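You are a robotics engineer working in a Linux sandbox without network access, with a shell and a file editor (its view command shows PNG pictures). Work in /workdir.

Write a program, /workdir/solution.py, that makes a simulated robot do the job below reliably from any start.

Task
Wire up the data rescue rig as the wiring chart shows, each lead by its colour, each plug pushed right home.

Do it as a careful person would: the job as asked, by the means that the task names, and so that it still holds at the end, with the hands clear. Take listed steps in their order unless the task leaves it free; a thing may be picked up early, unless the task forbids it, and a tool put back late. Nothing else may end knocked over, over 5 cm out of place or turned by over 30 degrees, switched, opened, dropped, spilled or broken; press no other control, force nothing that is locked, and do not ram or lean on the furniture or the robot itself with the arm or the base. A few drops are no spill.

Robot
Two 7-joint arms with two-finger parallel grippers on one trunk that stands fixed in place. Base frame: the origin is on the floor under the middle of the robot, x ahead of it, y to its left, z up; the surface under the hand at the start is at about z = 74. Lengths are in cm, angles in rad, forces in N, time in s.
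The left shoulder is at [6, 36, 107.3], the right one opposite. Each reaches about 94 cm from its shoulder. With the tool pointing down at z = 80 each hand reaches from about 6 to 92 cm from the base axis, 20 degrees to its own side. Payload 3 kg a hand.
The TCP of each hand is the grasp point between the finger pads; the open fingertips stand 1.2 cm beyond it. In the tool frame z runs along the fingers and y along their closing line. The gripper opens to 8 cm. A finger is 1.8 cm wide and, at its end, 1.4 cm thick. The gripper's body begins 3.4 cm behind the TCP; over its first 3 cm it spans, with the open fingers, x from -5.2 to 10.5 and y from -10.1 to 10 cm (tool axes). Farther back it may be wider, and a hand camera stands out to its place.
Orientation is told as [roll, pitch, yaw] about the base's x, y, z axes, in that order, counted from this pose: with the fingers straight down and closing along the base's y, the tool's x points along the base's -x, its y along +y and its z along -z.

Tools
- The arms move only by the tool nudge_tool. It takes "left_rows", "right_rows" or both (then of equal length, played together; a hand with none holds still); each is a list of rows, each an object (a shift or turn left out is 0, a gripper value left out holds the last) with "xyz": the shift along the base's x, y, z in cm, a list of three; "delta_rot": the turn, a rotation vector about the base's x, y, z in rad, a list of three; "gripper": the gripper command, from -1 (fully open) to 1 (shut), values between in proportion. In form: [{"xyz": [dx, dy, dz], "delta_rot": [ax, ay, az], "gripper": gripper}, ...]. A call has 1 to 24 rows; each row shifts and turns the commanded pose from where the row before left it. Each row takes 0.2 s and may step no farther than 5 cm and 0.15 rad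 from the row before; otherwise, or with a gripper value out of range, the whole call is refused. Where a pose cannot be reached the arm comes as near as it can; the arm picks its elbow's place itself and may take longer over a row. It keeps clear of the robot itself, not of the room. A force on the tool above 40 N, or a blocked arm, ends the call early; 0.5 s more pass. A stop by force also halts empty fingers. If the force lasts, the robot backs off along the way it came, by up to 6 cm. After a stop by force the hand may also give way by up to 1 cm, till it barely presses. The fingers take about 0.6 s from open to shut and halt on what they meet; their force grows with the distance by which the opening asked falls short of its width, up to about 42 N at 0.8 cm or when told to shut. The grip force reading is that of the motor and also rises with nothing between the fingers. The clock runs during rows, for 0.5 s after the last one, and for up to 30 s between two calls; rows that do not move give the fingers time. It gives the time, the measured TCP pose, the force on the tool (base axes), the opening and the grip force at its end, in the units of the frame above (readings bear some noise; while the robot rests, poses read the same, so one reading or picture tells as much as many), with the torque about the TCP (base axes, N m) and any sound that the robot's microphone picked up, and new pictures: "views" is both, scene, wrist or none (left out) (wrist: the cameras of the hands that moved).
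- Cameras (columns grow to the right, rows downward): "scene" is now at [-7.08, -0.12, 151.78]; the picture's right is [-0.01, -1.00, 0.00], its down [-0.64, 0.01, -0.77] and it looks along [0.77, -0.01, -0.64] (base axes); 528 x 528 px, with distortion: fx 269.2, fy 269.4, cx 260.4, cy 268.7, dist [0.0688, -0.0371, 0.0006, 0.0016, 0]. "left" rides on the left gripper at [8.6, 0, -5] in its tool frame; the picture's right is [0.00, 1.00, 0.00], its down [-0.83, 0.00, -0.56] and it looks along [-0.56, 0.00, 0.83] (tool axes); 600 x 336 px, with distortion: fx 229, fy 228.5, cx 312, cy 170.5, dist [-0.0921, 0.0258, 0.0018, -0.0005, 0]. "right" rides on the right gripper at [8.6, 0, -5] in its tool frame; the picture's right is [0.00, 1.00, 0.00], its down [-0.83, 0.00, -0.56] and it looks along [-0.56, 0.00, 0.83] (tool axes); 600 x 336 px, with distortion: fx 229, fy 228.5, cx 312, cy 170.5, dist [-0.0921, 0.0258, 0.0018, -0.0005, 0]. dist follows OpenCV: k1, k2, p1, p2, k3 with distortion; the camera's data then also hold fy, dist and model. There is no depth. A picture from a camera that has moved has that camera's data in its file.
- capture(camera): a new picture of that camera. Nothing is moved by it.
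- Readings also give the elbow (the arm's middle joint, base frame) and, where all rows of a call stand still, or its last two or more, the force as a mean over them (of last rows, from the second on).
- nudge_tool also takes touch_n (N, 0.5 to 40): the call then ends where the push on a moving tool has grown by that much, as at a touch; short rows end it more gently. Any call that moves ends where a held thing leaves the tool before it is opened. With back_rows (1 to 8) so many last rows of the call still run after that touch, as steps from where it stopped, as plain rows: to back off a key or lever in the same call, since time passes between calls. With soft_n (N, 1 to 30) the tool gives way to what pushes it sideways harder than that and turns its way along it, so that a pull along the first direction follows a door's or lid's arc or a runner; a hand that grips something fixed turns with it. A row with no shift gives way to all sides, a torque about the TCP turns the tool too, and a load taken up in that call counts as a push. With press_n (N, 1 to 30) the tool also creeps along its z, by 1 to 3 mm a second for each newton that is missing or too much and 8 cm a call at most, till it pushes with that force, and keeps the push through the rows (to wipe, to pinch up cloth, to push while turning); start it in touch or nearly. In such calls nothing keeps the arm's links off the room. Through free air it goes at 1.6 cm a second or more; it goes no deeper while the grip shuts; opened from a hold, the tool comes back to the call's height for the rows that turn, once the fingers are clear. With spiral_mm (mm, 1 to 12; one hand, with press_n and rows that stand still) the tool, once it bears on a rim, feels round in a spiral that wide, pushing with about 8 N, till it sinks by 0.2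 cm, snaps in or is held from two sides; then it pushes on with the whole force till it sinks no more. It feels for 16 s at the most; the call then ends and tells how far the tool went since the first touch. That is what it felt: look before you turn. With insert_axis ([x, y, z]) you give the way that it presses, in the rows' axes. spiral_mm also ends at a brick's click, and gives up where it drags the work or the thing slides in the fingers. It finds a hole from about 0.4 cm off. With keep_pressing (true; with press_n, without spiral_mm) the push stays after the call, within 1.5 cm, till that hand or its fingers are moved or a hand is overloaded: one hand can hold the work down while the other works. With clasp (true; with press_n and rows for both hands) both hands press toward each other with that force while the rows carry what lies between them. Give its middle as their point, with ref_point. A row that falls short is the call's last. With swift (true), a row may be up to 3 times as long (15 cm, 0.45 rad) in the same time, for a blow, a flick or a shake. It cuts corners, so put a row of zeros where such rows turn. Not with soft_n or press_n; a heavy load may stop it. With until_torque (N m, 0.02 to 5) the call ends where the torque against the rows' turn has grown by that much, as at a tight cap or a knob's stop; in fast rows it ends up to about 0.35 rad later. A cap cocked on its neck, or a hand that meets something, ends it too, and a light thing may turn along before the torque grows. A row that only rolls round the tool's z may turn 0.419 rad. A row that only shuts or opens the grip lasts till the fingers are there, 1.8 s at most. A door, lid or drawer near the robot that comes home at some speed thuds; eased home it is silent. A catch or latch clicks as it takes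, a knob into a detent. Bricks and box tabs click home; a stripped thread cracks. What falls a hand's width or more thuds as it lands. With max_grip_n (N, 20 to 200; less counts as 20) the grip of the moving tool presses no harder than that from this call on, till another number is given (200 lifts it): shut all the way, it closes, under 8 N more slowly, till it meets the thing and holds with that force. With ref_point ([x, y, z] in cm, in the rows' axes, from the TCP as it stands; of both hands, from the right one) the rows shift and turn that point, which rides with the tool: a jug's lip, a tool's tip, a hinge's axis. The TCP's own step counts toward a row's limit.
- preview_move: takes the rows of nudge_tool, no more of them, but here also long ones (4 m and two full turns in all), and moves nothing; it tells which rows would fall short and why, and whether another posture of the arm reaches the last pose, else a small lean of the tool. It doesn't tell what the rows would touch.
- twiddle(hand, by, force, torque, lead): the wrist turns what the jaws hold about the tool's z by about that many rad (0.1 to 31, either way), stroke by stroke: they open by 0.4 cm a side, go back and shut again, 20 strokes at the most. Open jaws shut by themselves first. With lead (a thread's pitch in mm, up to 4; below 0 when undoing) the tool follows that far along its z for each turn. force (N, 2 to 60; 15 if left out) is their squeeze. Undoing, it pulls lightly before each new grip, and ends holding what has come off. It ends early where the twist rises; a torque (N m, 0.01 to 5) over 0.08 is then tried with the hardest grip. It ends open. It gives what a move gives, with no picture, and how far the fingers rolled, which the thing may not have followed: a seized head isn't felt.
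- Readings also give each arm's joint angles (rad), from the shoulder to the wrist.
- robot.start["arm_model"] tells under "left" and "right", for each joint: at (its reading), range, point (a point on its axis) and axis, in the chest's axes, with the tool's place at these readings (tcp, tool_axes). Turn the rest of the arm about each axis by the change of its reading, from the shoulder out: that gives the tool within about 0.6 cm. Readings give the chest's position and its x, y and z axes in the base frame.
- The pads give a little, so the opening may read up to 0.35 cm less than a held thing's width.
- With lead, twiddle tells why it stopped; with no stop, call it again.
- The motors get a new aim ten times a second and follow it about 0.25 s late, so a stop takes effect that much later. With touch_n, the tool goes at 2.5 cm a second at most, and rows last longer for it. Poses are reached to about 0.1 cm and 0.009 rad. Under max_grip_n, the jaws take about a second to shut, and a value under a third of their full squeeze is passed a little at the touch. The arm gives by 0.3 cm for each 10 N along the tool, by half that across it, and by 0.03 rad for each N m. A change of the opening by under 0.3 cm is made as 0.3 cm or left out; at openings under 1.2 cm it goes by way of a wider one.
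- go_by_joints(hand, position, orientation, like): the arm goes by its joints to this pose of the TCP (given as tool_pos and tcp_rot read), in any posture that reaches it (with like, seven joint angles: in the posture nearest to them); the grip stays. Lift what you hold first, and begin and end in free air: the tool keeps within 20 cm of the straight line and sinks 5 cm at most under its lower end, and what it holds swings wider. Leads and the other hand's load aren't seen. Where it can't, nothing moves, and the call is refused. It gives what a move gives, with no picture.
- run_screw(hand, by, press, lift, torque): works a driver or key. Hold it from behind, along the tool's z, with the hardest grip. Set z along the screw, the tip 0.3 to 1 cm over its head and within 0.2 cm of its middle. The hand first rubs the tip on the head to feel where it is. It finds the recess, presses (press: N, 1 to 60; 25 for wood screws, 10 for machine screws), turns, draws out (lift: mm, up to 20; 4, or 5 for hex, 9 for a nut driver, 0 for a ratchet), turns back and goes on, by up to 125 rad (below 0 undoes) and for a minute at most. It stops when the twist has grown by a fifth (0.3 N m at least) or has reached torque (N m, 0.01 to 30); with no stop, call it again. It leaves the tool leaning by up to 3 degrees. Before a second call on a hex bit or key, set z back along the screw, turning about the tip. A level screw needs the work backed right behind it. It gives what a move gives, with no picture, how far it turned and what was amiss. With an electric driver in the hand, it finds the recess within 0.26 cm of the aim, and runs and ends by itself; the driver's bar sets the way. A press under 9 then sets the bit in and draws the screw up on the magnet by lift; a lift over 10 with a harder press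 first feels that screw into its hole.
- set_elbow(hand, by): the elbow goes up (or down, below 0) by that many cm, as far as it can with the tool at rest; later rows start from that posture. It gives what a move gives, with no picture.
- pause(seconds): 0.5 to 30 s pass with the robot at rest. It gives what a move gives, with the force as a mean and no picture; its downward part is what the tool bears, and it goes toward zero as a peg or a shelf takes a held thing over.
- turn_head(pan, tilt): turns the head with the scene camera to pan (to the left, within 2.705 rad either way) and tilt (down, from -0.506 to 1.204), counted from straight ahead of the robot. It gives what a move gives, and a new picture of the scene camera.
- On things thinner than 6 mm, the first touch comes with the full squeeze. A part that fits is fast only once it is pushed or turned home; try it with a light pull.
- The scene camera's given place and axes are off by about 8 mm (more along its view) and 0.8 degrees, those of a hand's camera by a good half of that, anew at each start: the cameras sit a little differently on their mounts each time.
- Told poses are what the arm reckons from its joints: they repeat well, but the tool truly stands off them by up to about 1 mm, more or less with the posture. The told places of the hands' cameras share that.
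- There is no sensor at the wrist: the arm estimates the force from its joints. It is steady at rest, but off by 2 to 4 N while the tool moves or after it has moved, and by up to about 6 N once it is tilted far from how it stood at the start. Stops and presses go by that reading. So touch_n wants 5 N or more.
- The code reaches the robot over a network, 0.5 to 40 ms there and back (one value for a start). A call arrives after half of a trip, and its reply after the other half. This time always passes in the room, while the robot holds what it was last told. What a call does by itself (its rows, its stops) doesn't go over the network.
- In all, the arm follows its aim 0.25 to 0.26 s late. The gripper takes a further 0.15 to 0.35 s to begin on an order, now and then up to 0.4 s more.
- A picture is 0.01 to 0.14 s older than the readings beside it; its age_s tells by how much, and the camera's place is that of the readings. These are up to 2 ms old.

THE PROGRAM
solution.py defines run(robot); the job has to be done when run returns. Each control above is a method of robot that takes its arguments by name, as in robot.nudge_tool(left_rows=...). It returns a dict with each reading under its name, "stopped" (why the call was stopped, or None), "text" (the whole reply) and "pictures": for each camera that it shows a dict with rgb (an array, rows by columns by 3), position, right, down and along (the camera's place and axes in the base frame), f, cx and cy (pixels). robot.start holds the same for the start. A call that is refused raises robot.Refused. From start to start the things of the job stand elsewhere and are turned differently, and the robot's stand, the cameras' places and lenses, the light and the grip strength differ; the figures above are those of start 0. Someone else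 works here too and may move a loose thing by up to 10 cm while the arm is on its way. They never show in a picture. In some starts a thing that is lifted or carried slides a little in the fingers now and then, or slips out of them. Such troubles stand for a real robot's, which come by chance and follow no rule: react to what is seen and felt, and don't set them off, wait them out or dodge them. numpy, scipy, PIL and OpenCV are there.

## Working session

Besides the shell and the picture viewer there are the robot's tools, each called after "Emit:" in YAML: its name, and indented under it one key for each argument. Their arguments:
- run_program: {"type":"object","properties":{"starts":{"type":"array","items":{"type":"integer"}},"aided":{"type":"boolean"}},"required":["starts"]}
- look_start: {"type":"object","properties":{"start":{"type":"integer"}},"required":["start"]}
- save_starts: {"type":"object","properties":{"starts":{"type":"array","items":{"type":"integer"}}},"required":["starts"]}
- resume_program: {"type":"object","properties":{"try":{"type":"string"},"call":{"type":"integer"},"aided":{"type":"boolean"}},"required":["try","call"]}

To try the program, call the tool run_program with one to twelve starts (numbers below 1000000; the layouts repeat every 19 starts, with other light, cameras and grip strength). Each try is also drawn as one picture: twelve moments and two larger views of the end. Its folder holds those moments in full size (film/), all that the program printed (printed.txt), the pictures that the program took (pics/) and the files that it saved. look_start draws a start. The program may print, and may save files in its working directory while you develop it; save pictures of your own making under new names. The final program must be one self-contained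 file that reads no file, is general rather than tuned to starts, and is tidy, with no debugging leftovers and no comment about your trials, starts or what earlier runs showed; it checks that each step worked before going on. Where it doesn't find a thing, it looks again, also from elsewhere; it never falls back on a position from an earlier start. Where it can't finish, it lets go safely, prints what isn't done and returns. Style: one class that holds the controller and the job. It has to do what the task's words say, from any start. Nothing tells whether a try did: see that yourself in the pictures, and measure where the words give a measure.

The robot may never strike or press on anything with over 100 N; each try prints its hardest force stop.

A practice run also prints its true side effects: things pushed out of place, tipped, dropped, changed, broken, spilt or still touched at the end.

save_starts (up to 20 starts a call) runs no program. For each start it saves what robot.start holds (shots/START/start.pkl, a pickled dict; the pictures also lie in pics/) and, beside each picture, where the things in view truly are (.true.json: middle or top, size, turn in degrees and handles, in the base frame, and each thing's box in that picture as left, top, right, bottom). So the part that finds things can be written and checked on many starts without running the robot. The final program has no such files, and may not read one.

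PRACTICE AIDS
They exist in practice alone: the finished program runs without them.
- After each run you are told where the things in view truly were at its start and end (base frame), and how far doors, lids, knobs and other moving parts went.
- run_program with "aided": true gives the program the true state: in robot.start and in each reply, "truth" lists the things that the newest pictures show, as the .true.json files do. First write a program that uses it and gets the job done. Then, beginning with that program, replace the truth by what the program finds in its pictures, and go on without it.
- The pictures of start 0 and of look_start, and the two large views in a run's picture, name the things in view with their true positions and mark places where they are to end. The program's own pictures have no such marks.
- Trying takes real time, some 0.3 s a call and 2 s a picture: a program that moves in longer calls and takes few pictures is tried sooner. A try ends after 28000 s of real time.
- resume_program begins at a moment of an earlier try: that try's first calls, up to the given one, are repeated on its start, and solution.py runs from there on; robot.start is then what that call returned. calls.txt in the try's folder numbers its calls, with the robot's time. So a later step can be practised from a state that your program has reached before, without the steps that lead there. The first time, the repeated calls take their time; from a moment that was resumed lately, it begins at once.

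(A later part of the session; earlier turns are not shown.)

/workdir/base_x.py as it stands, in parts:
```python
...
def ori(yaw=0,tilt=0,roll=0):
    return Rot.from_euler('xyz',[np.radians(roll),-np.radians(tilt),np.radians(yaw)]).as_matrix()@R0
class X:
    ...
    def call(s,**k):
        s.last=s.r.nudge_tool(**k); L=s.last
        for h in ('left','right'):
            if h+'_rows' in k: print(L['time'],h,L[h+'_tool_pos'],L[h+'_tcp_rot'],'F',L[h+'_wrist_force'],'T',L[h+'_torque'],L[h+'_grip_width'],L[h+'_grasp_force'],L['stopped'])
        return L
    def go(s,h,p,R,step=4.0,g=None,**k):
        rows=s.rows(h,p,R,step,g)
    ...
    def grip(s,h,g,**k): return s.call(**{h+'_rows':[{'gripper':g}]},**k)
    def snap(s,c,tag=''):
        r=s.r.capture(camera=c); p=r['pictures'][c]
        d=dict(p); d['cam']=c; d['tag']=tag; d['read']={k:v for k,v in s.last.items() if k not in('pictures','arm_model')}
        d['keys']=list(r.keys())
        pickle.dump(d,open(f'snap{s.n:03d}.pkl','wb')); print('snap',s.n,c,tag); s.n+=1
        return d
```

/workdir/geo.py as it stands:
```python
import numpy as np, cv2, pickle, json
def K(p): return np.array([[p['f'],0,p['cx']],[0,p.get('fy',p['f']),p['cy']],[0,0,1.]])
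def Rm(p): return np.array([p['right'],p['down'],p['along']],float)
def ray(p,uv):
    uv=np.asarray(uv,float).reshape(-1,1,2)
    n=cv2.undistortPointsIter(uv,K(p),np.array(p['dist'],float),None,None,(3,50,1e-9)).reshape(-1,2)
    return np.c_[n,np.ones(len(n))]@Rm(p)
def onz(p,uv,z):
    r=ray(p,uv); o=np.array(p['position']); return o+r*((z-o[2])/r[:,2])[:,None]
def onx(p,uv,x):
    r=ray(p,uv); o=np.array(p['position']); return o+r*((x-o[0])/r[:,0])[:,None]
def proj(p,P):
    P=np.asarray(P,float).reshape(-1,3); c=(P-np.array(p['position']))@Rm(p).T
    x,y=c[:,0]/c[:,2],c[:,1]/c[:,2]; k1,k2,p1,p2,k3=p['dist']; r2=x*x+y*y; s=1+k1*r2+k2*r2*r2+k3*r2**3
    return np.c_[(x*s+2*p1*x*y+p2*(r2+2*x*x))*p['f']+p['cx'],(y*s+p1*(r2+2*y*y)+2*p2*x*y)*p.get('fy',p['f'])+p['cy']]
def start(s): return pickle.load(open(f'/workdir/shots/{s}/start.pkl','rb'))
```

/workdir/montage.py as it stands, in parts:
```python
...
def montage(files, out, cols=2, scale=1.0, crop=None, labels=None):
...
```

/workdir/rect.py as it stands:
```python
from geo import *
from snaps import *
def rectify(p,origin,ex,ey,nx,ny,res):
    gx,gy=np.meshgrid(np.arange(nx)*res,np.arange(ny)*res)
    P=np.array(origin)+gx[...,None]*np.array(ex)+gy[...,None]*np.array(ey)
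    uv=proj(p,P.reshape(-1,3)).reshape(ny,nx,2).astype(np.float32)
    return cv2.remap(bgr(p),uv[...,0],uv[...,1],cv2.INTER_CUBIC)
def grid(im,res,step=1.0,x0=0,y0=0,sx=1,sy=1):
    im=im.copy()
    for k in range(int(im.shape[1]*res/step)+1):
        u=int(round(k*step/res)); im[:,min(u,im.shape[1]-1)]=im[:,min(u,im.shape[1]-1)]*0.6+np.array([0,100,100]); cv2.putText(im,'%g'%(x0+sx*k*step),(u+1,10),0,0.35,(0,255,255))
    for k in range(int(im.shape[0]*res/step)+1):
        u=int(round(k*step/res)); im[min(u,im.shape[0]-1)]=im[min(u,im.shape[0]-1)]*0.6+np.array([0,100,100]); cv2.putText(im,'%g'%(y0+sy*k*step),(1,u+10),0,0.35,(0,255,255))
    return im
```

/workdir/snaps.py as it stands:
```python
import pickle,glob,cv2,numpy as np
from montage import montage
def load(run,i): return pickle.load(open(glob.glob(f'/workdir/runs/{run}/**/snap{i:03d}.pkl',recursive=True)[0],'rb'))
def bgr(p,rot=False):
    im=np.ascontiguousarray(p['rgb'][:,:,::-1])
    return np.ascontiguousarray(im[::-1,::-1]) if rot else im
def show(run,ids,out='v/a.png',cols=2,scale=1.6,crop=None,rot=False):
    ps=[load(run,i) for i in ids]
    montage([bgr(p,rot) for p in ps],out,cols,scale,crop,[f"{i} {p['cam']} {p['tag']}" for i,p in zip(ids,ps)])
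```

View /workdir/v/a.png

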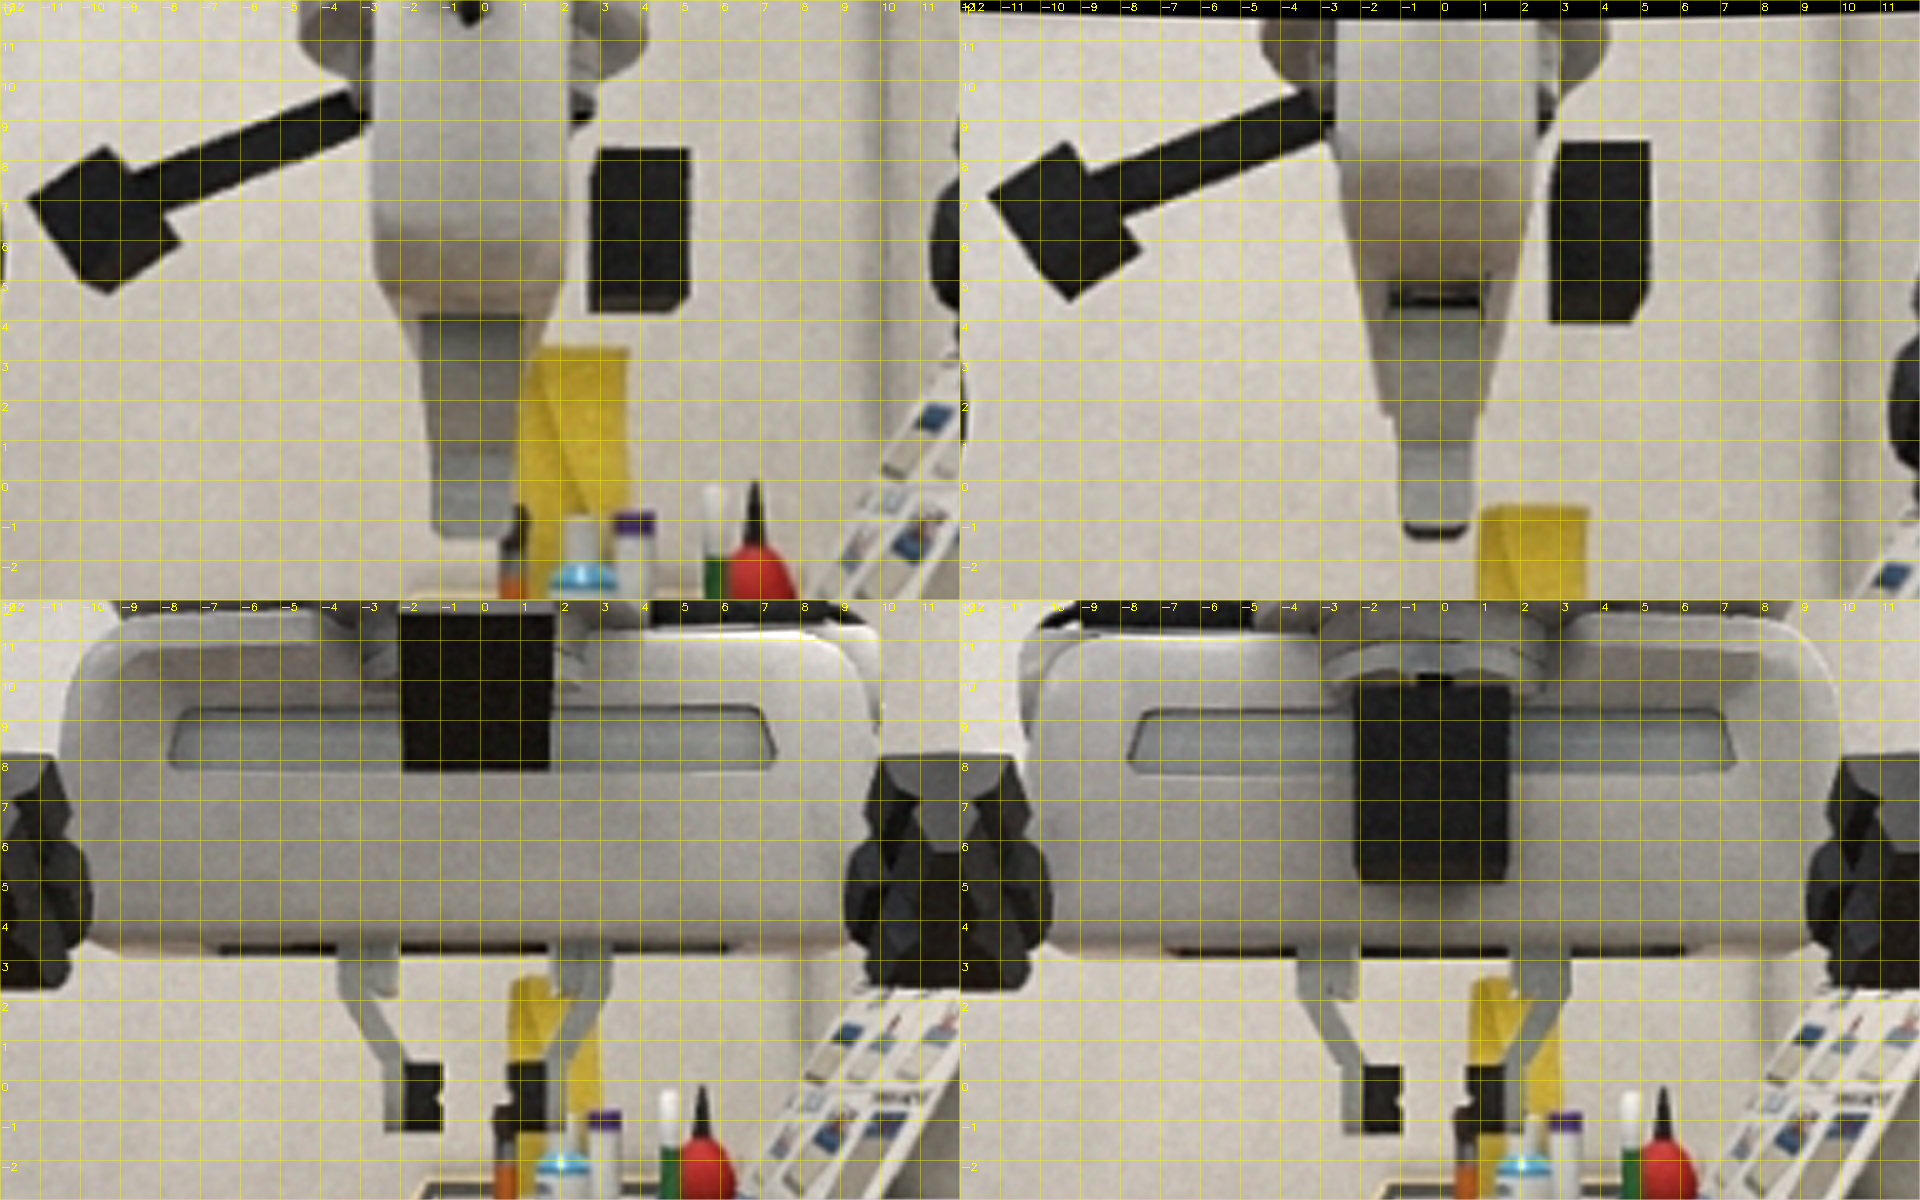

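View /workdir/v/b.png

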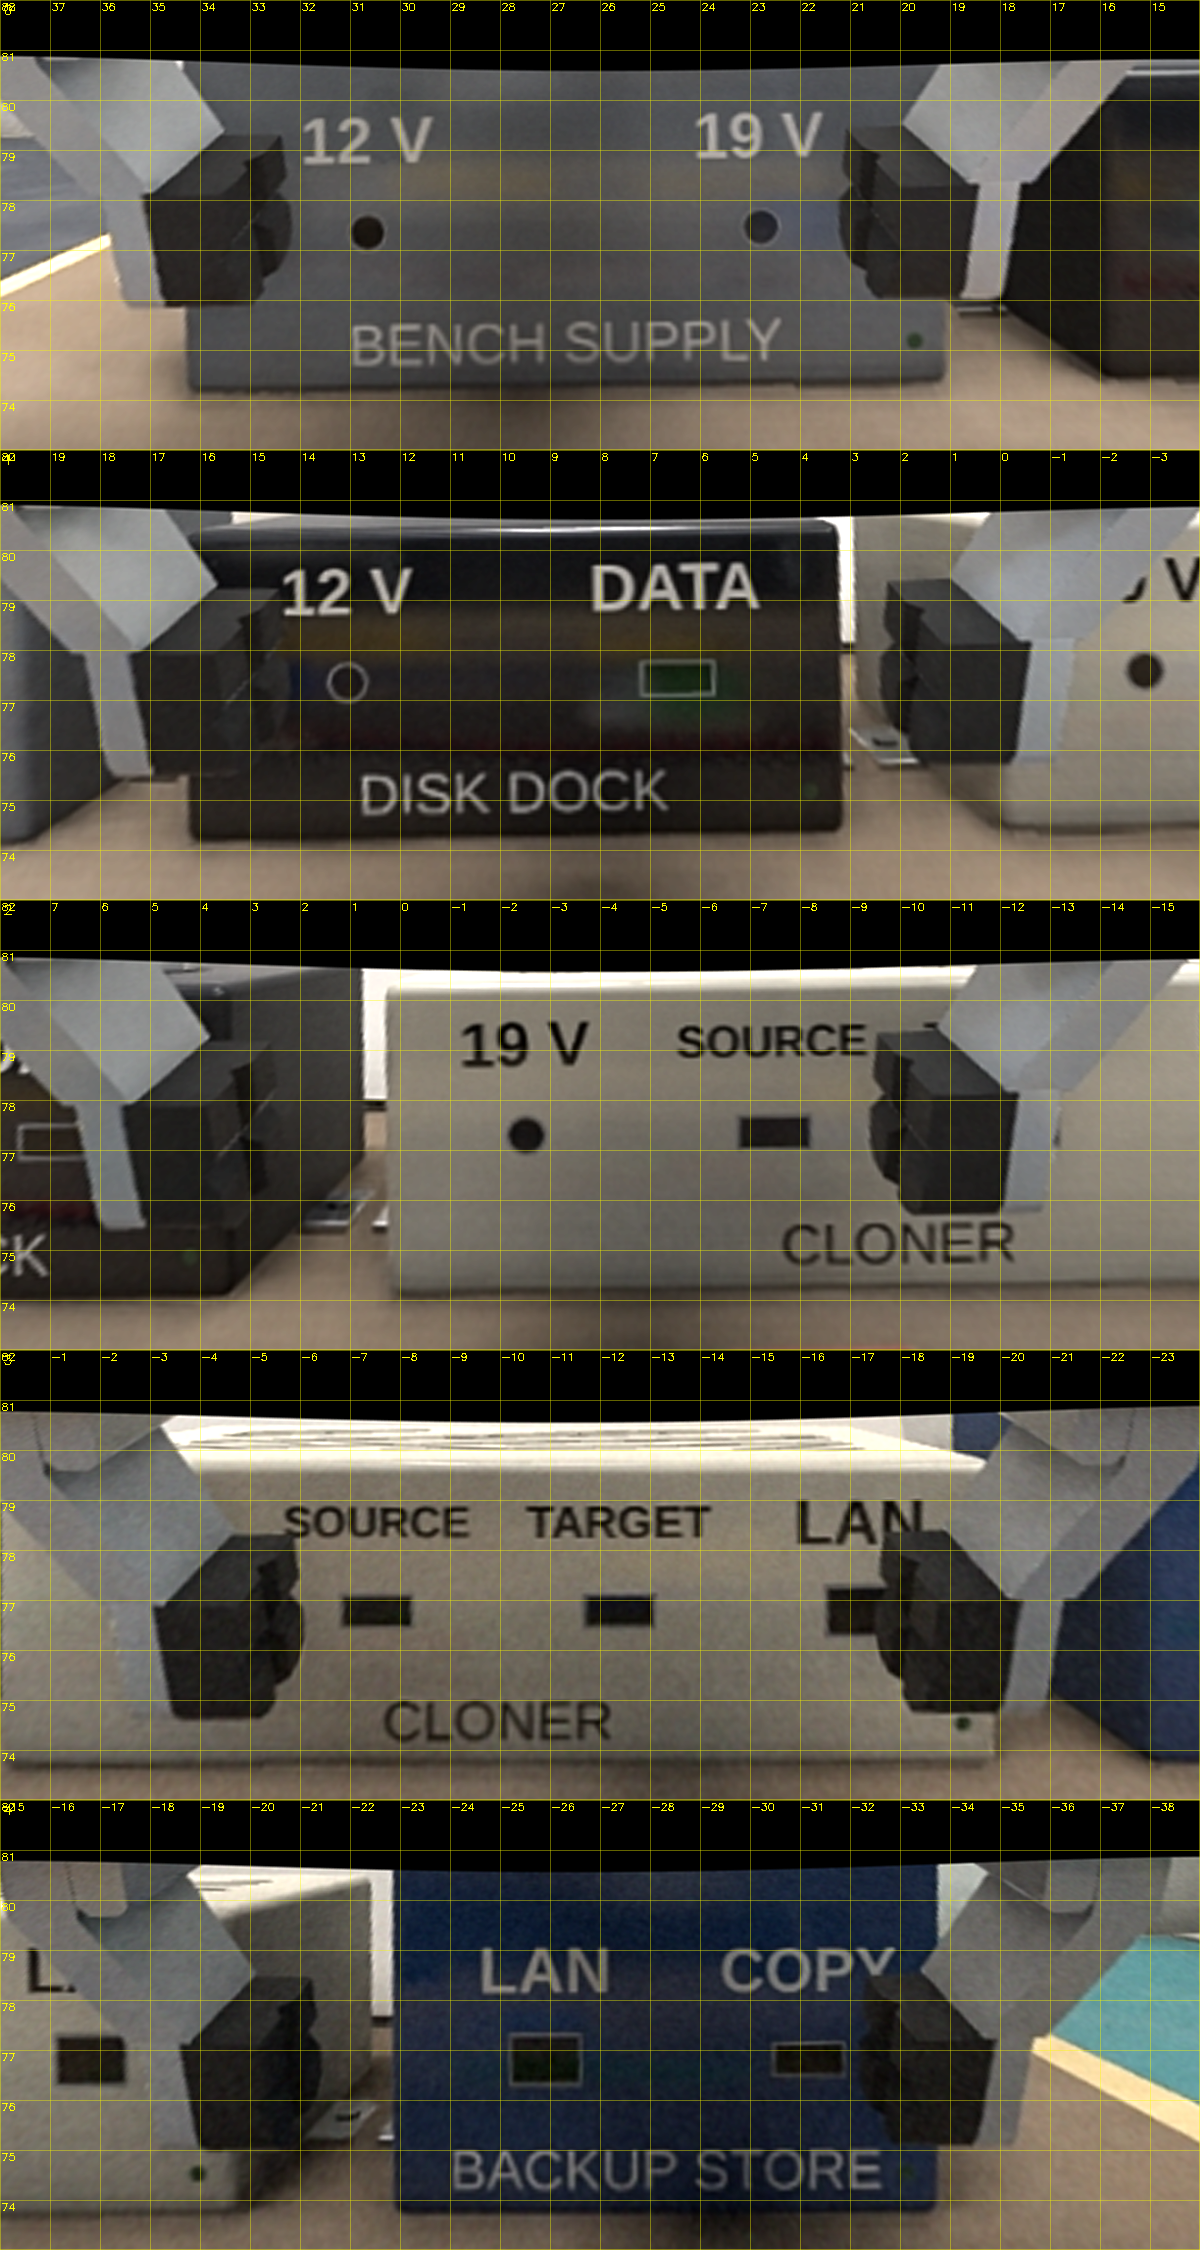

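```bash
cd /workdir; cat > ba0.py <<'EOF'
from rect import *
from scipy.optimize import least_squares
from scipy.spatial.transform import Rotation as Rot
np.set_printoptions(precision=3,suppress=True,linewidth=160)
RES=0.02
SH={'r':(0.64,0.64),'u':(1.38,0.6),'l':(1.32,0.92)}
def sd(kind,gx,gy):
    w,h=SH[kind]
    if kind=='r': return np.hypot(gx,gy)-w/2
    return np.maximum(abs(gx)-w/2,abs(gy)-h/2)
def templ(kind,blur):
    w,h=SH[kind]; nx=int((w/2+0.35)/RES); ny=int((h/2+0.35)/RES)
    gx,gy=np.meshgrid(np.arange(-nx,nx+1)*RES,np.arange(-ny,ny+1)*RES); d=sd(kind,gx,gy)
    a=np.clip(0.5-d/RES,0,1); b=np.clip(0.5-(d-0.08)/RES,0,1)-a
    B=[cv2.GaussianBlur(t,(0,0),blur/RES) for t in (a,b)]
    Q,_=np.linalg.qr(np.stack([np.ones(a.size),gx.ravel(),gy.ravel()]+[t.ravel() for t in B],1))
    return [Q[:,k].reshape(a.shape).astype(np.float32) for k in range(5)]
def detect(p,P,kind,rad=0.8):
    c=(P-p['position'])@Rm(p).T
    if c[2]<3: return None
    uv=proj(p,P)[0]
    if not(15<uv[0]<585 and 12<uv[1]<324): return None
    T=templ(kind,0.8*c[2]/229); h,w=T[0].shape; n=int(rad/RES)
    o=P+np.array([0,(w//2+n)*RES,(h//2+n)*RES])
    im=rectify(p,o,[0,-1,0],[0,0,-1],w+2*n,h+2*n,RES).astype(np.float32).mean(2); im-=im.mean()
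    C=[cv2.matchTemplate(im,t,cv2.TM_CCORR)**2 for t in T]
    tot=cv2.matchTemplate(im*im,np.ones_like(T[0]),cv2.TM_CCORR)-C[0]-C[1]-C[2]
    S=(C[3]+C[4])/(tot+1e-3*h*w)
    j,i=np.unravel_index(S.argmax(),S.shape)
    if not(0<i<2*n and 0<j<2*n): return None
    E=C[3]+C[4]
    di=0.5*(S[j,i-1]-S[j,i+1])/(S[j,i-1]-2*S[j,i]+S[j,i+1]); dj=0.5*(S[j-1,i]-S[j+1,i])/(S[j-1,i]-2*S[j,i]+S[j+1,i])
    Q=P+np.array([0,-(i+di-n)*RES,-(j+dj-n)*RES])
    return proj(p,Q)[0],S[j,i]
def fix(p,d):
    q=dict(p); R=Rm(p); R2=Rot.from_rotvec(d[3:]).as_matrix().T@R
    q['position']=np.array(p['position'])+d[:3]@R; q['right'],q['down'],q['along']=R2
    return q
if __name__=='__main__':
    S=np.array([[64,y,77] for y in (30.6,22.7,12.9,6.3,-2.3,-7.2,-12.1,-17,-25.8,-31)],float); kinds='rrruruullu'
    ps=[load('003_start0',i) for i in range(26)]+[load('002_start0',i) for i in range(6)]
    D={'left':np.zeros(6),'right':np.zeros(6)}
    for it in range(3):
        obs=[]
        for k,p in enumerate(ps):
            q=fix(p,D[p['cam']])
            for j in range(10):
                r=detect(q,S[j],kinds[j],0.9 if it==0 else 0.4)
                if r and r[1]>0.75: obs.append((k,j,r[0],r[1]))
        def res(x):
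            d={'left':x[:6],'right':x[6:12]}; s=x[12:].reshape(-1,3)
            Q=[fix(p,d[p['cam']]) for p in ps]
            return np.concatenate([proj(Q[k],s[j])[0]-uv for k,j,uv,_ in obs])
        o=least_squares(res,np.r_[D['left'],D['right'],S.ravel()],loss='soft_l1',f_scale=0.5)
        D={'left':o.x[:6],'right':o.x[6:12]}; S=o.x[12:].reshape(-1,3); r=o.fun.reshape(-1,2)
        print(len(obs),'rms',r.std(0),np.median(abs(r),0)); print(D); 
    print(S); print(np.diff(S[:,1]))
    for k in range(len(ps)):
        print(k,ps[k]['cam'],ps[k]['tag'],' '.join('%d:(%.1f %.1f|%.2f)'%(j,*r[n],s) for n,(kk,j,_,s) in enumerate(obs) if kk==k))
    pickle.dump((D,S),open('ba0.pkl','wb'))
EOF
time python3 ba0.py
```

```text
162 rms [0.742 0.607] [0.283 0.408]
{'left': array([-0.252, -0.273,  0.279, -0.005,  0.007,  0.011]), 'right': array([ 0.003,  0.211, -0.447,  0.003, -0.005,  0.003])}
164 rms [0.707 0.579] [0.28  0.364]
{'left': array([-0.261, -0.261,  0.274, -0.005,  0.007,  0.011]), 'right': array([-0.001,  0.217, -0.444,  0.003, -0.005,  0.003])}
162 rms [0.695 0.568] [0.248 0.345]
{'left': array([-0.246, -0.269,  0.274, -0.005,  0.007,  0.011]), 'right': array([ 0.005,  0.207, -0.437,  0.003, -0.005,  0.003])}
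[[ 63.577  30.314  77.178]
 [ 63.593  22.702  77.179]
 [ 63.579  12.7    77.19 ]
 [ 63.587   6.282  77.178]
 [ 63.607  -2.8    77.192]
 [ 63.602  -7.609  77.197]
 [ 63.573 -12.401  77.212]
 [ 63.577 -17.182  77.198]
 [ 63.528 -26.053  77.24 ]
 [ 63.535 -31.247  77.232]]
[ -7.612 -10.002  -6.418  -9.082  -4.808  -4.793  -4.781  -8.87   -5.195]
0 left (0, 15) 0:(0.3 -1.0|0.97) 1:(0.6 -1.0|0.96) 2:(1.1 -1.0|0.88)
1 left (0, 15) 0:(0.1 -1.1|0.97) 1:(0.5 -1.2|0.95) 2:(1.1 -1.1|0.89)
2 left (35, 15) 0:(-0.3 -0.1|0.99) 1:(-0.9 -0.0|0.96) 2:(-2.3 0.1|0.88)
3 left (-35, 15) 0:(0.0 0.5|0.97) 1:(0.1 0.4|0.98) 2:(0.1 0.1|0.88) 5:(0.1 0.7|0.85) 6:(-0.1 -0.0|0.97) 7:(0.0 -0.2|0.96)
4 left (0, -5) 0:(-0.1 -0.0|0.99) 1:(-0.1 0.1|0.99) 2:(-0.0 -0.0|0.85) 3:(-0.1 0.2|0.78)
5 left (0, 30) 0:(-0.9 0.3|0.98) 1:(-1.4 0.2|0.98) 2:(-2.0 0.3|0.91) 4:(-2.5 0.1|0.99) 5:(-3.3 0.2|1.00)
6 left (0, 15) 1:(-0.1 -0.7|0.98) 2:(0.1 -0.9|0.88) 4:(0.8 -1.1|0.99) 5:(0.9 -1.2|0.99)
7 left (30, 10) 1:(0.3 -0.1|0.81) 2:(0.1 -0.0|0.92) 4:(-0.8 -0.5|0.99)
8 left (-30, 10) 2:(0.1 -0.1|0.89) 3:(0.1 -0.1|0.77) 4:(0.5 -0.1|0.99) 5:(0.3 0.0|0.98) 8:(-0.2 0.4|0.81) 9:(0.2 -0.0|0.79)
9 left (0, 15) 2:(0.1 0.7|0.87) 4:(-0.3 0.8|0.98) 5:(-0.2 1.0|0.99) 7:(0.1 0.9|0.99)
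10 left (0, 20) 0:(-0.1 -0.5|0.99) 1:(-0.1 -0.3|0.98) 2:(0.3 -0.4|0.92) 3:(0.2 -0.2|0.80) 4:(0.5 -0.1|0.99) 5:(0.5 -0.1|0.99) 6:(0.4 -0.0|0.99) 7:(0.7 -0.2|0.99) 8:(0.4 0.1|0.95) 9:(0.6 0.0|0.89)
11 left (0, 15, 20) 0:(-0.0 0.4|0.97) 1:(-0.0 0.4|0.99) 2:(0.3 0.5|0.91) 3:(0.1 0.5|0.79) 4:(0.3 0.7|0.99) 5:(0.2 0.8|0.99) 7:(-0.0 0.7|0.99)
12 left (0, 15, -20) 4:(-0.2 -0.0|0.99) 5:(-0.2 -0.0|0.99) 6:(-0.2 -0.0|0.99) 7:(0.1 -0.1|0.99) 8:(-0.3 -0.0|0.92) 9:(-0.4 0.1|0.84)
13 right (0, 15) 5:(-1.1 -0.5|0.99) 6:(-0.6 -0.5|0.99) 8:(0.1 -0.4|0.94) 9:(0.0 -0.7|0.81)
14 right (0, 15) 6:(-2.2 -1.0|0.99) 7:(-1.9 -1.1|0.99) 8:(-0.8 -0.8|0.85)
15 right (35, 15) 1:(0.1 0.1|0.91) 6:(-0.1 0.7|0.99) 7:(-0.2 0.8|0.99) 8:(0.0 1.5|0.92) 9:(0.1 1.9|0.82)
16 right (-35, 15) 6:(0.1 0.3|0.99) 7:(0.1 -0.1|0.99) 8:(-0.0 -0.1|0.93) 9:(0.2 -0.2|0.83)
17 right (0, -5) 4:(-0.4 -0.3|0.99) 5:(-0.5 -0.3|0.99) 6:(-0.4 -0.4|0.99) 7:(-0.5 -0.5|0.99) 8:(-0.4 -0.3|0.89) 9:(-0.5 -0.3|0.84)
18 right (0, 30) 4:(0.6 0.7|0.99) 5:(0.3 0.6|0.99) 6:(0.3 0.5|0.99) 7:(0.2 0.2|0.99) 8:(0.1 0.2|0.90) 9:(0.0 0.1|0.77)
19 right (0, 15) 5:(1.0 -0.7|0.99) 6:(1.0 -0.6|0.99) 8:(0.0 -0.2|0.89) 9:(-0.2 -0.2|0.81)
20 right (30, 10) 0:(0.8 0.3|0.86) 4:(-0.1 0.5|0.99) 5:(-0.2 0.5|0.99) 6:(-0.1 0.6|0.99) 7:(-0.1 0.6|0.99)
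21 right (-30, 10) 4:(-0.2 -0.0|0.98) 5:(-0.4 -0.0|0.99) 6:(-0.4 -0.1|0.99) 7:(-0.3 -0.3|0.99)
22 right (0, 15) 5:(-1.3 0.1|0.97) 6:(-2.1 0.2|0.99) 7:(-2.5 0.2|0.99)
23 right (0, 20) 0:(-0.1 -0.3|0.98) 1:(-0.3 -0.3|0.98) 2:(-0.1 -0.4|0.84) 3:(-0.2 -0.5|0.80) 4:(0.1 -0.4|0.99) 5:(0.1 -0.4|0.99) 6:(0.1 -0.5|0.99) 7:(0.4 -0.6|0.99) 8:(0.4 -0.7|0.94) 9:(0.5 -0.6|0.92)
24 right (0, 15, 20) 0:(0.3 0.1|0.96) 1:(0.1 0.1|0.98) 2:(0.2 -0.0|0.82) 3:(-0.1 -0.1|0.78) 4:(0.0 -0.1|0.99) 5:(-0.0 -0.1|0.99) 7:(0.2 -0.6|0.99)
25 right (0, 15, -20) 4:(0.9 1.2|0.99) 5:(0.7 1.0|0.99) 6:(0.7 0.8|0.99) 7:(1.0 0.7|0.99) 8:(1.1 0.6|0.90) 9:(1.1 0.5|0.89)
26 left  0:(0.2 0.7|0.98) 1:(-0.2 0.7|0.95) 2:(-0.6 0.8|0.91)
27 left  1:(0.5 1.3|0.98) 2:(0.1 0.9|0.89) 4:(0.2 -0.1|0.99) 5:(0.2 -0.3|0.99) 6:(-0.1 -0.5|0.98)
28 left  2:(-0.9 -0.8|0.89) 4:(-1.2 -1.1|0.99) 5:(-1.2 -1.1|0.99) 7:(-0.8 -1.4|0.99)
29 left  1:(0.3 0.1|0.98) 2:(0.5 0.1|0.86) 3:(0.0 0.1|0.77) 4:(0.2 0.3|0.99) 5:(0.1 0.3|0.99) 6:(-0.0 0.2|0.99) 7:(0.0 0.2|0.99) 8:(-0.6 0.2|0.94) 9:(-0.5 0.1|0.92)
30 right  5:(0.4 0.5|0.99) 6:(0.7 0.5|0.99) 7:(0.2 0.3|0.98) 8:(0.4 0.6|0.85) 9:(-0.1 0.4|0.82)
31 right  4:(0.2 -0.0|0.98) 6:(0.3 0.1|0.99) 7:(0.3 -0.3|0.99) 8:(-0.2 0.1|0.91) 9:(-0.3 -0.1|0.84)
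real	0m12.359s
user	0m15.130s
sys	0m0.417s
```

```bash
cd /workdir; cat > t1.py <<'EOF'
from ba0 import *
D,S=pickle.load(open('ba0.pkl','rb'))
def L(run,i):
    p=load(run,i); return fix(p,D[p['cam']])
ims=[]
for (run,i,c,z,yaw) in [('002_start0',6,(48.3,-17.8),75.2,-88),('002_start0',9,(48.3,-17.8),75.2,-88),('002_start0',6,(53,-25.2),75.0,-91),('002_start0',4,(53,-25.2),75.0,-91),('002_start0',1,(55.1,5.7),75.3,91),('002_start0',8,(55.8,-38.7),75.3,-89),('002_start0',2,(59.1,-7.3),75.2,-88),('002_start0',5,(59.1,-7.3),75.2,-88)]:
    p=L(run,i); a=np.radians(yaw); ex=np.array([np.cos(a),np.sin(a),0]); ey=np.array([np.sin(a),-np.cos(a),0])
    im=rectify(p,np.r_[c,z]-4*ex-2*ey,ex,ey,800,400,0.01); ims.append(grid(np.clip(im*1.5,0,255).astype(np.uint8),0.01,0.5,-4,-2))
montage(ims,'v/a.png',2)
ims=[]
for run,i in (('003_start0',10),('003_start0',23),('002_start0',3)):
    p=L(run,i)
    im=rectify(p,[63.58,37,86],[0,-1,0],[0,0,-1],1850,340,0.04); ims.append(grid(np.clip(im*1.5,0,255).astype(np.uint8),0.04,2,37,86,-1,-1))
montage(ims,'v/b.png',1)
EOF
python3 t1.py
```

```text
(no output)
```

View /workdir/v/a.png

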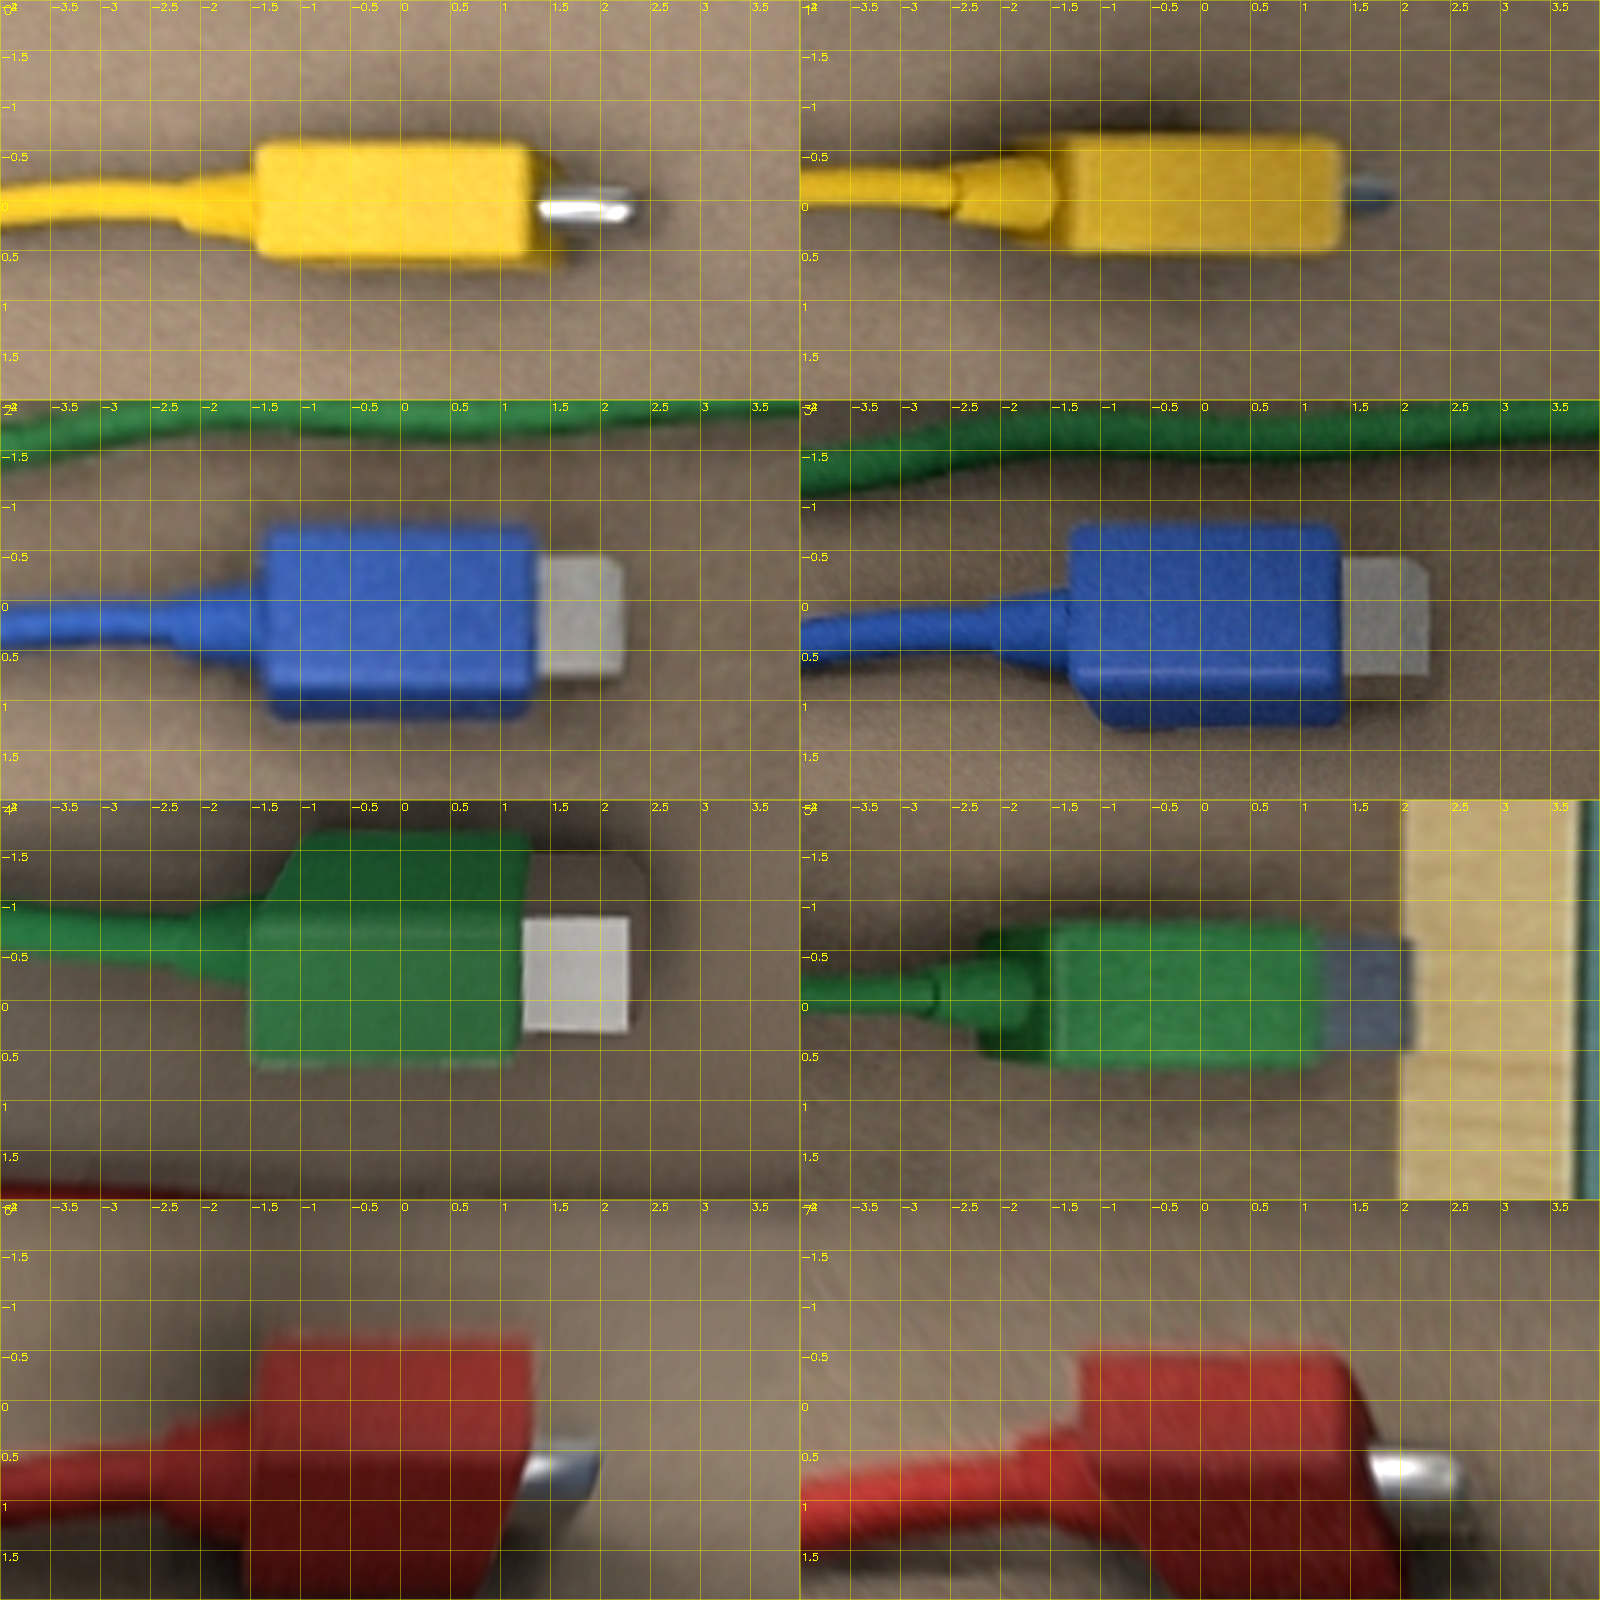

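View /workdir/v/b.png

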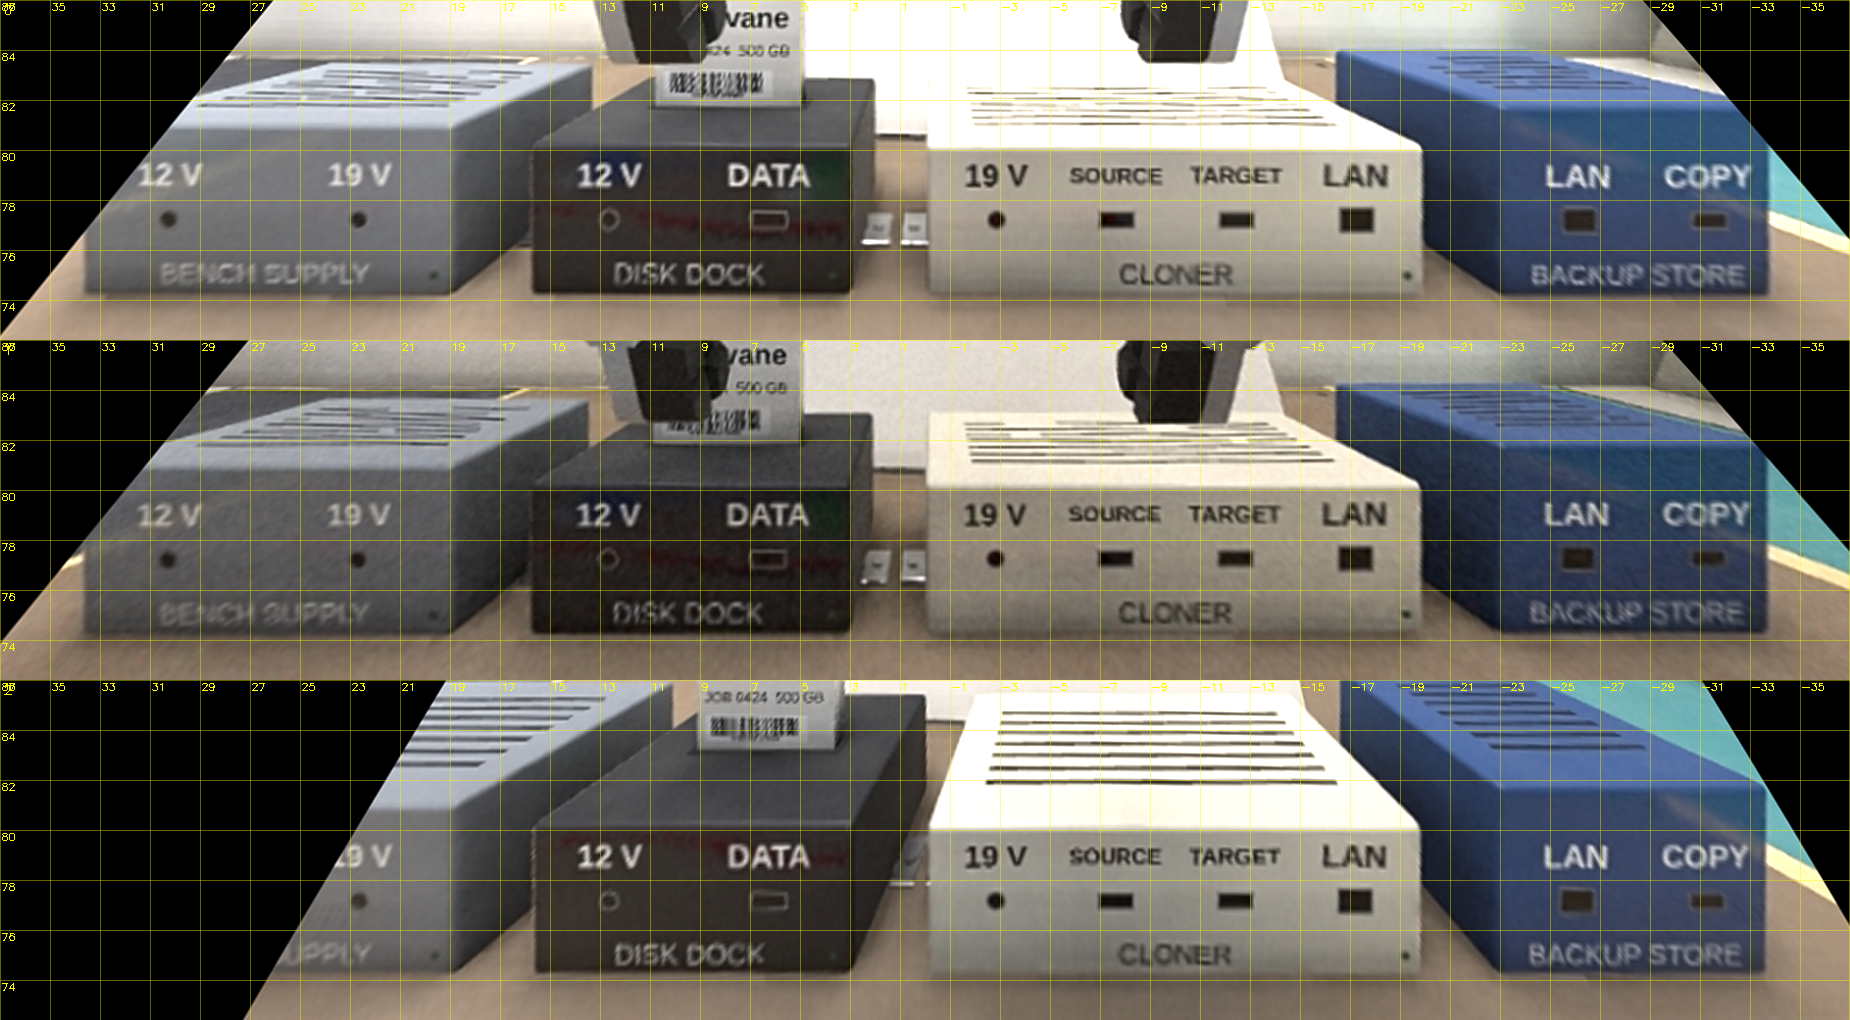

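```bash
cd /workdir; python3 - <<'EOF'
s=open('base_x.py').read()
s=s.replace("""        return L
    def go""","""        ex=[l for l in L['text'].split('\\n') if not l.startswith(('time','left_','right_','chest','head pan','left joints','right joints'))]
        if ex: print('   >>',ex,{k:v for k,v in L.items() if not k.startswith(('time','left','right','chest','head','text','pictures','stopped','truth'))})
        return L
    def go""")
open('base_x.py','w').write(s)
EOF
cat > body.py <<'EOF'
def g_of(w): return 1-w/4
def run(robot):
    x=X(robot)
    x.go('right',[45,-35,100],ori())
    a=np.radians(92); u=np.array([np.cos(a),np.sin(a),0])
    P=np.array([46.6,33.2,75.55])-0.3*u
    x.go('left',P+[0,0,6],ori(92,15),g=g_of(2.6)); x.snap('left','above')
    x.go('left',P,ori(92,15),step=2); x.snap('left','down')
    x.grip('left',1); x.snap('left','shut')
    x.go('left',P+[0,0,4],ori(92,15),step=2); x.snap('left','lifted')
    T=np.array([63.59-1.7,22.7,77.2+0.95])
    x.go('left',T+[-5,0,2],ori(0,15),step=2); x.snap('left','pre')
    x.go('left',T+[-2.5,0,0],ori(0,15),step=1); x.snap('left','pre')
    x.go('right',[50,-5,90],ori(0,0)); x.go('right',[50,-2,86],ori(80,35));x.snap('right','side'); x.snap('scene')
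    x.go('left',T+[-1.2,0,0],ori(0,15),step=0.5); x.snap('left','near');x.snap('right','side')
    for k in range(8):
        x.call(left_rows=[{'xyz':[0.1,0,0]}]*2+[{}]*2)
        if k in(1,3,5,7): x.snap('left',f'in{k}')
    x.snap('right','side')
EOF
cat base_x.py body.py > solution.py
```

```text
(no output)
```

Emit:
run_program:
  starts: [0]

```text
start 0: the program ran to its end; ended at 31 s after 33 calls; force stops 0; side effects: dr yellow lead a is still touched; picture: runs/004_start0/film.png
truly, at the start (base frame, cm): red lead middle [58.3, 14.7, 74.3]; red plug middle [57.6, 36.7, 74.6], turned 2.0 degrees; red plug middle [59.1, -7.3, 74.6], turned -178.0 degrees; yellow lead middle [47.4, 7.7, 74.3]; yellow plug middle [46.6, 33.2, 74.6], turned 2.0 degrees; yellow plug middle [48.3, -17.8, 74.6], turned -178.0 degrees; blue lead middle [53.2, -3.2, 74.2]; blue plug middle [53.5, 18.8, 74.5], turned -1.0 degrees; blue plug middle [53.0, -25.2, 74.5], turned 179.0 degrees; green lead middle [55.4, -16.5, 74.3]; green plug middle [55.1, 5.7, 74.6], turned 1.0 degrees; green plug middle [55.8, -38.7, 74.6], turned -179.0 degrees; cleaning pen middle [59.9, 49.7, 80.3], turned -90.0 degrees; screen cleaner middle [53.3, 49.7, 79.6], turned -90.0 degrees; swab tube middle [56.6, 56.3, 79.7], turned -90.0 degrees; soft brush middle [50.0, 56.3, 79.9], turned -90.0 degrees
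truly, at the end (base frame, cm): red lead middle [58.3, 14.7, 74.3]; red plug middle [57.6, 36.7, 74.6], turned 2.0 degrees; red plug middle [59.1, -7.3, 74.6], turned -178.0 degrees; yellow lead middle [49.2, 7.0, 74.8]; yellow plug middle [62.2, 22.7, 77.2], turned -90.0 degrees; yellow plug middle [48.3, -17.4, 74.6], turned -179.0 degrees; blue lead middle [53.2, -3.2, 74.2]; blue plug middle [53.5, 18.8, 74.5], turned -1.0 degrees; blue plug middle [53.0, -25.2, 74.5], turned 179.0 degrees; green lead middle [55.4, -16.5, 74.3]; green plug middle [55.1, 5.7, 74.6], turned 1.0 degrees; green plug middle [55.8, -38.7, 74.6], turned -179.0 degrees; cleaning pen middle [59.9, 49.7, 80.3], turned -90.0 degrees; screen cleaner middle [53.3, 49.7, 79.6], turned -90.0 degrees; air blower middle [63.2, 56.3, 80.5], turned -90.0 degrees; swab tube middle [56.6, 56.3, 79.7], turned -90.0 degrees
1.6 right [44.95, -34.95, 100.02] [0.003, 0.0, 0.004] F [0.2, -1.2, 0.6] T [0.3, 0.14, -0.06] 8.0 0.0 None
4.8 left [46.55, 32.98, 81.51] [-0.003, -0.262, 1.607] F [-1.3, -0.1, -0.7] T [-0.09, 0.0, 0.06] 2.64 0.0 None
snap 0 left above
5.9 left [46.65, 32.82, 75.52] [0.0, -0.261, 1.608] F [-1.7, 0.7, -1.2] T [-0.04, 0.3, -0.06] 2.64 0.0 None
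snap 1 left down
7.1 left [46.65, 32.84, 75.52] [0.0, -0.263, 1.606] F [-1.9, 0.4, -1.2] T [-0.16, 0.13, -0.03] 1.1 42.3 None
snap 2 left shut
8.2 left [46.59, 32.94, 79.57] [0.0, -0.263, 1.608] F [-2.0, 0.1, -0.5] T [-0.09, -0.01, -0.16] 1.1 42.0 None
snap 3 left lifted
11.3 left [57.0, 22.69, 80.18] [-0.004, -0.264, 0.002] F [-2.9, 1.2, -1.1] T [-0.26, 0.05, -0.14] 1.1 41.9 None
snap 4 left pre
12.6 left [59.36, 22.63, 78.14] [0.007, -0.263, 0.0] F [-2.8, -0.3, -0.4] T [-0.24, -0.23, -0.01] 1.1 41.8 None
snap 5 left pre
15.5 right [50.0, -5.06, 90.04] [0.002, -0.002, -0.001] F [-1.0, -1.2, -2.2] T [0.12, -0.05, -0.1] 8.0 0.1 None
19.0 right [50.02, -1.9, 85.96] [-0.002, -0.607, 1.394] F [0.5, 1.4, 0.0] T [0.0, 0.29, -0.09] 8.0 0.1 None
snap 6 right side
snap 7 scene 
20.1 left [60.7, 22.72, 78.11] [-0.002, -0.256, -0.006] F [-4.1, 0.2, -2.1] T [-0.18, -0.37, 0.01] 1.1 42.3 None
snap 8 left near
snap 9 right side
21.4 left [60.85, 22.72, 78.1] [0.0, -0.255, -0.004] F [-5.4, 0.8, -3.5] T [-0.18, -0.26, 0.08] 1.1 42.1 None
22.8 left [60.99, 22.75, 78.15] [0.0, -0.255, -0.004] F [-7.5, 0.2, -2.6] T [-0.11, -0.32, 0.07] 1.1 41.8 None
snap 10 left in1
24.1 left [61.15, 22.75, 78.13] [0.0, -0.253, -0.003] F [-10.5, 0.8, -2.3] T [-0.19, -0.33, 0.02] 1.1 41.7 None
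25.4 left [61.21, 22.75, 78.1] [0.0, -0.253, -0.005] F [-12.6, 0.8, -1.8] T [-0.19, -0.24, 0.07] 1.1 42.0 None
snap 11 left in3
26.7 left [61.27, 22.76, 78.13] [0.002, -0.251, -0.005] F [-16.2, 0.9, -1.1] T [-0.08, -0.24, 0.04] 1.1 42.3 None
28.1 left [61.37, 22.76, 78.14] [0.002, -0.25, -0.005] F [-18.7, 1.2, -0.4] T [-0.11, -0.09, 0.0] 1.1 41.7 None
snap 12 left in5
29.4 left [61.76, 22.75, 78.11] [0.0, -0.253, -0.004] F [-13.3, 1.3, -1.2] T [-0.24, -0.24, 0.13] 1.1 42.3 None
   >> ['heard: snap'] {'heard': 'snap'}
30.7 left [61.77, 22.75, 78.11] [0.001, -0.251, -0.005] F [-19.2, 1.8, 0.4] T [-0.24, -0.26, 0.17] 1.1 42.0 None
snap 13 left in7
snap 14 right side
```

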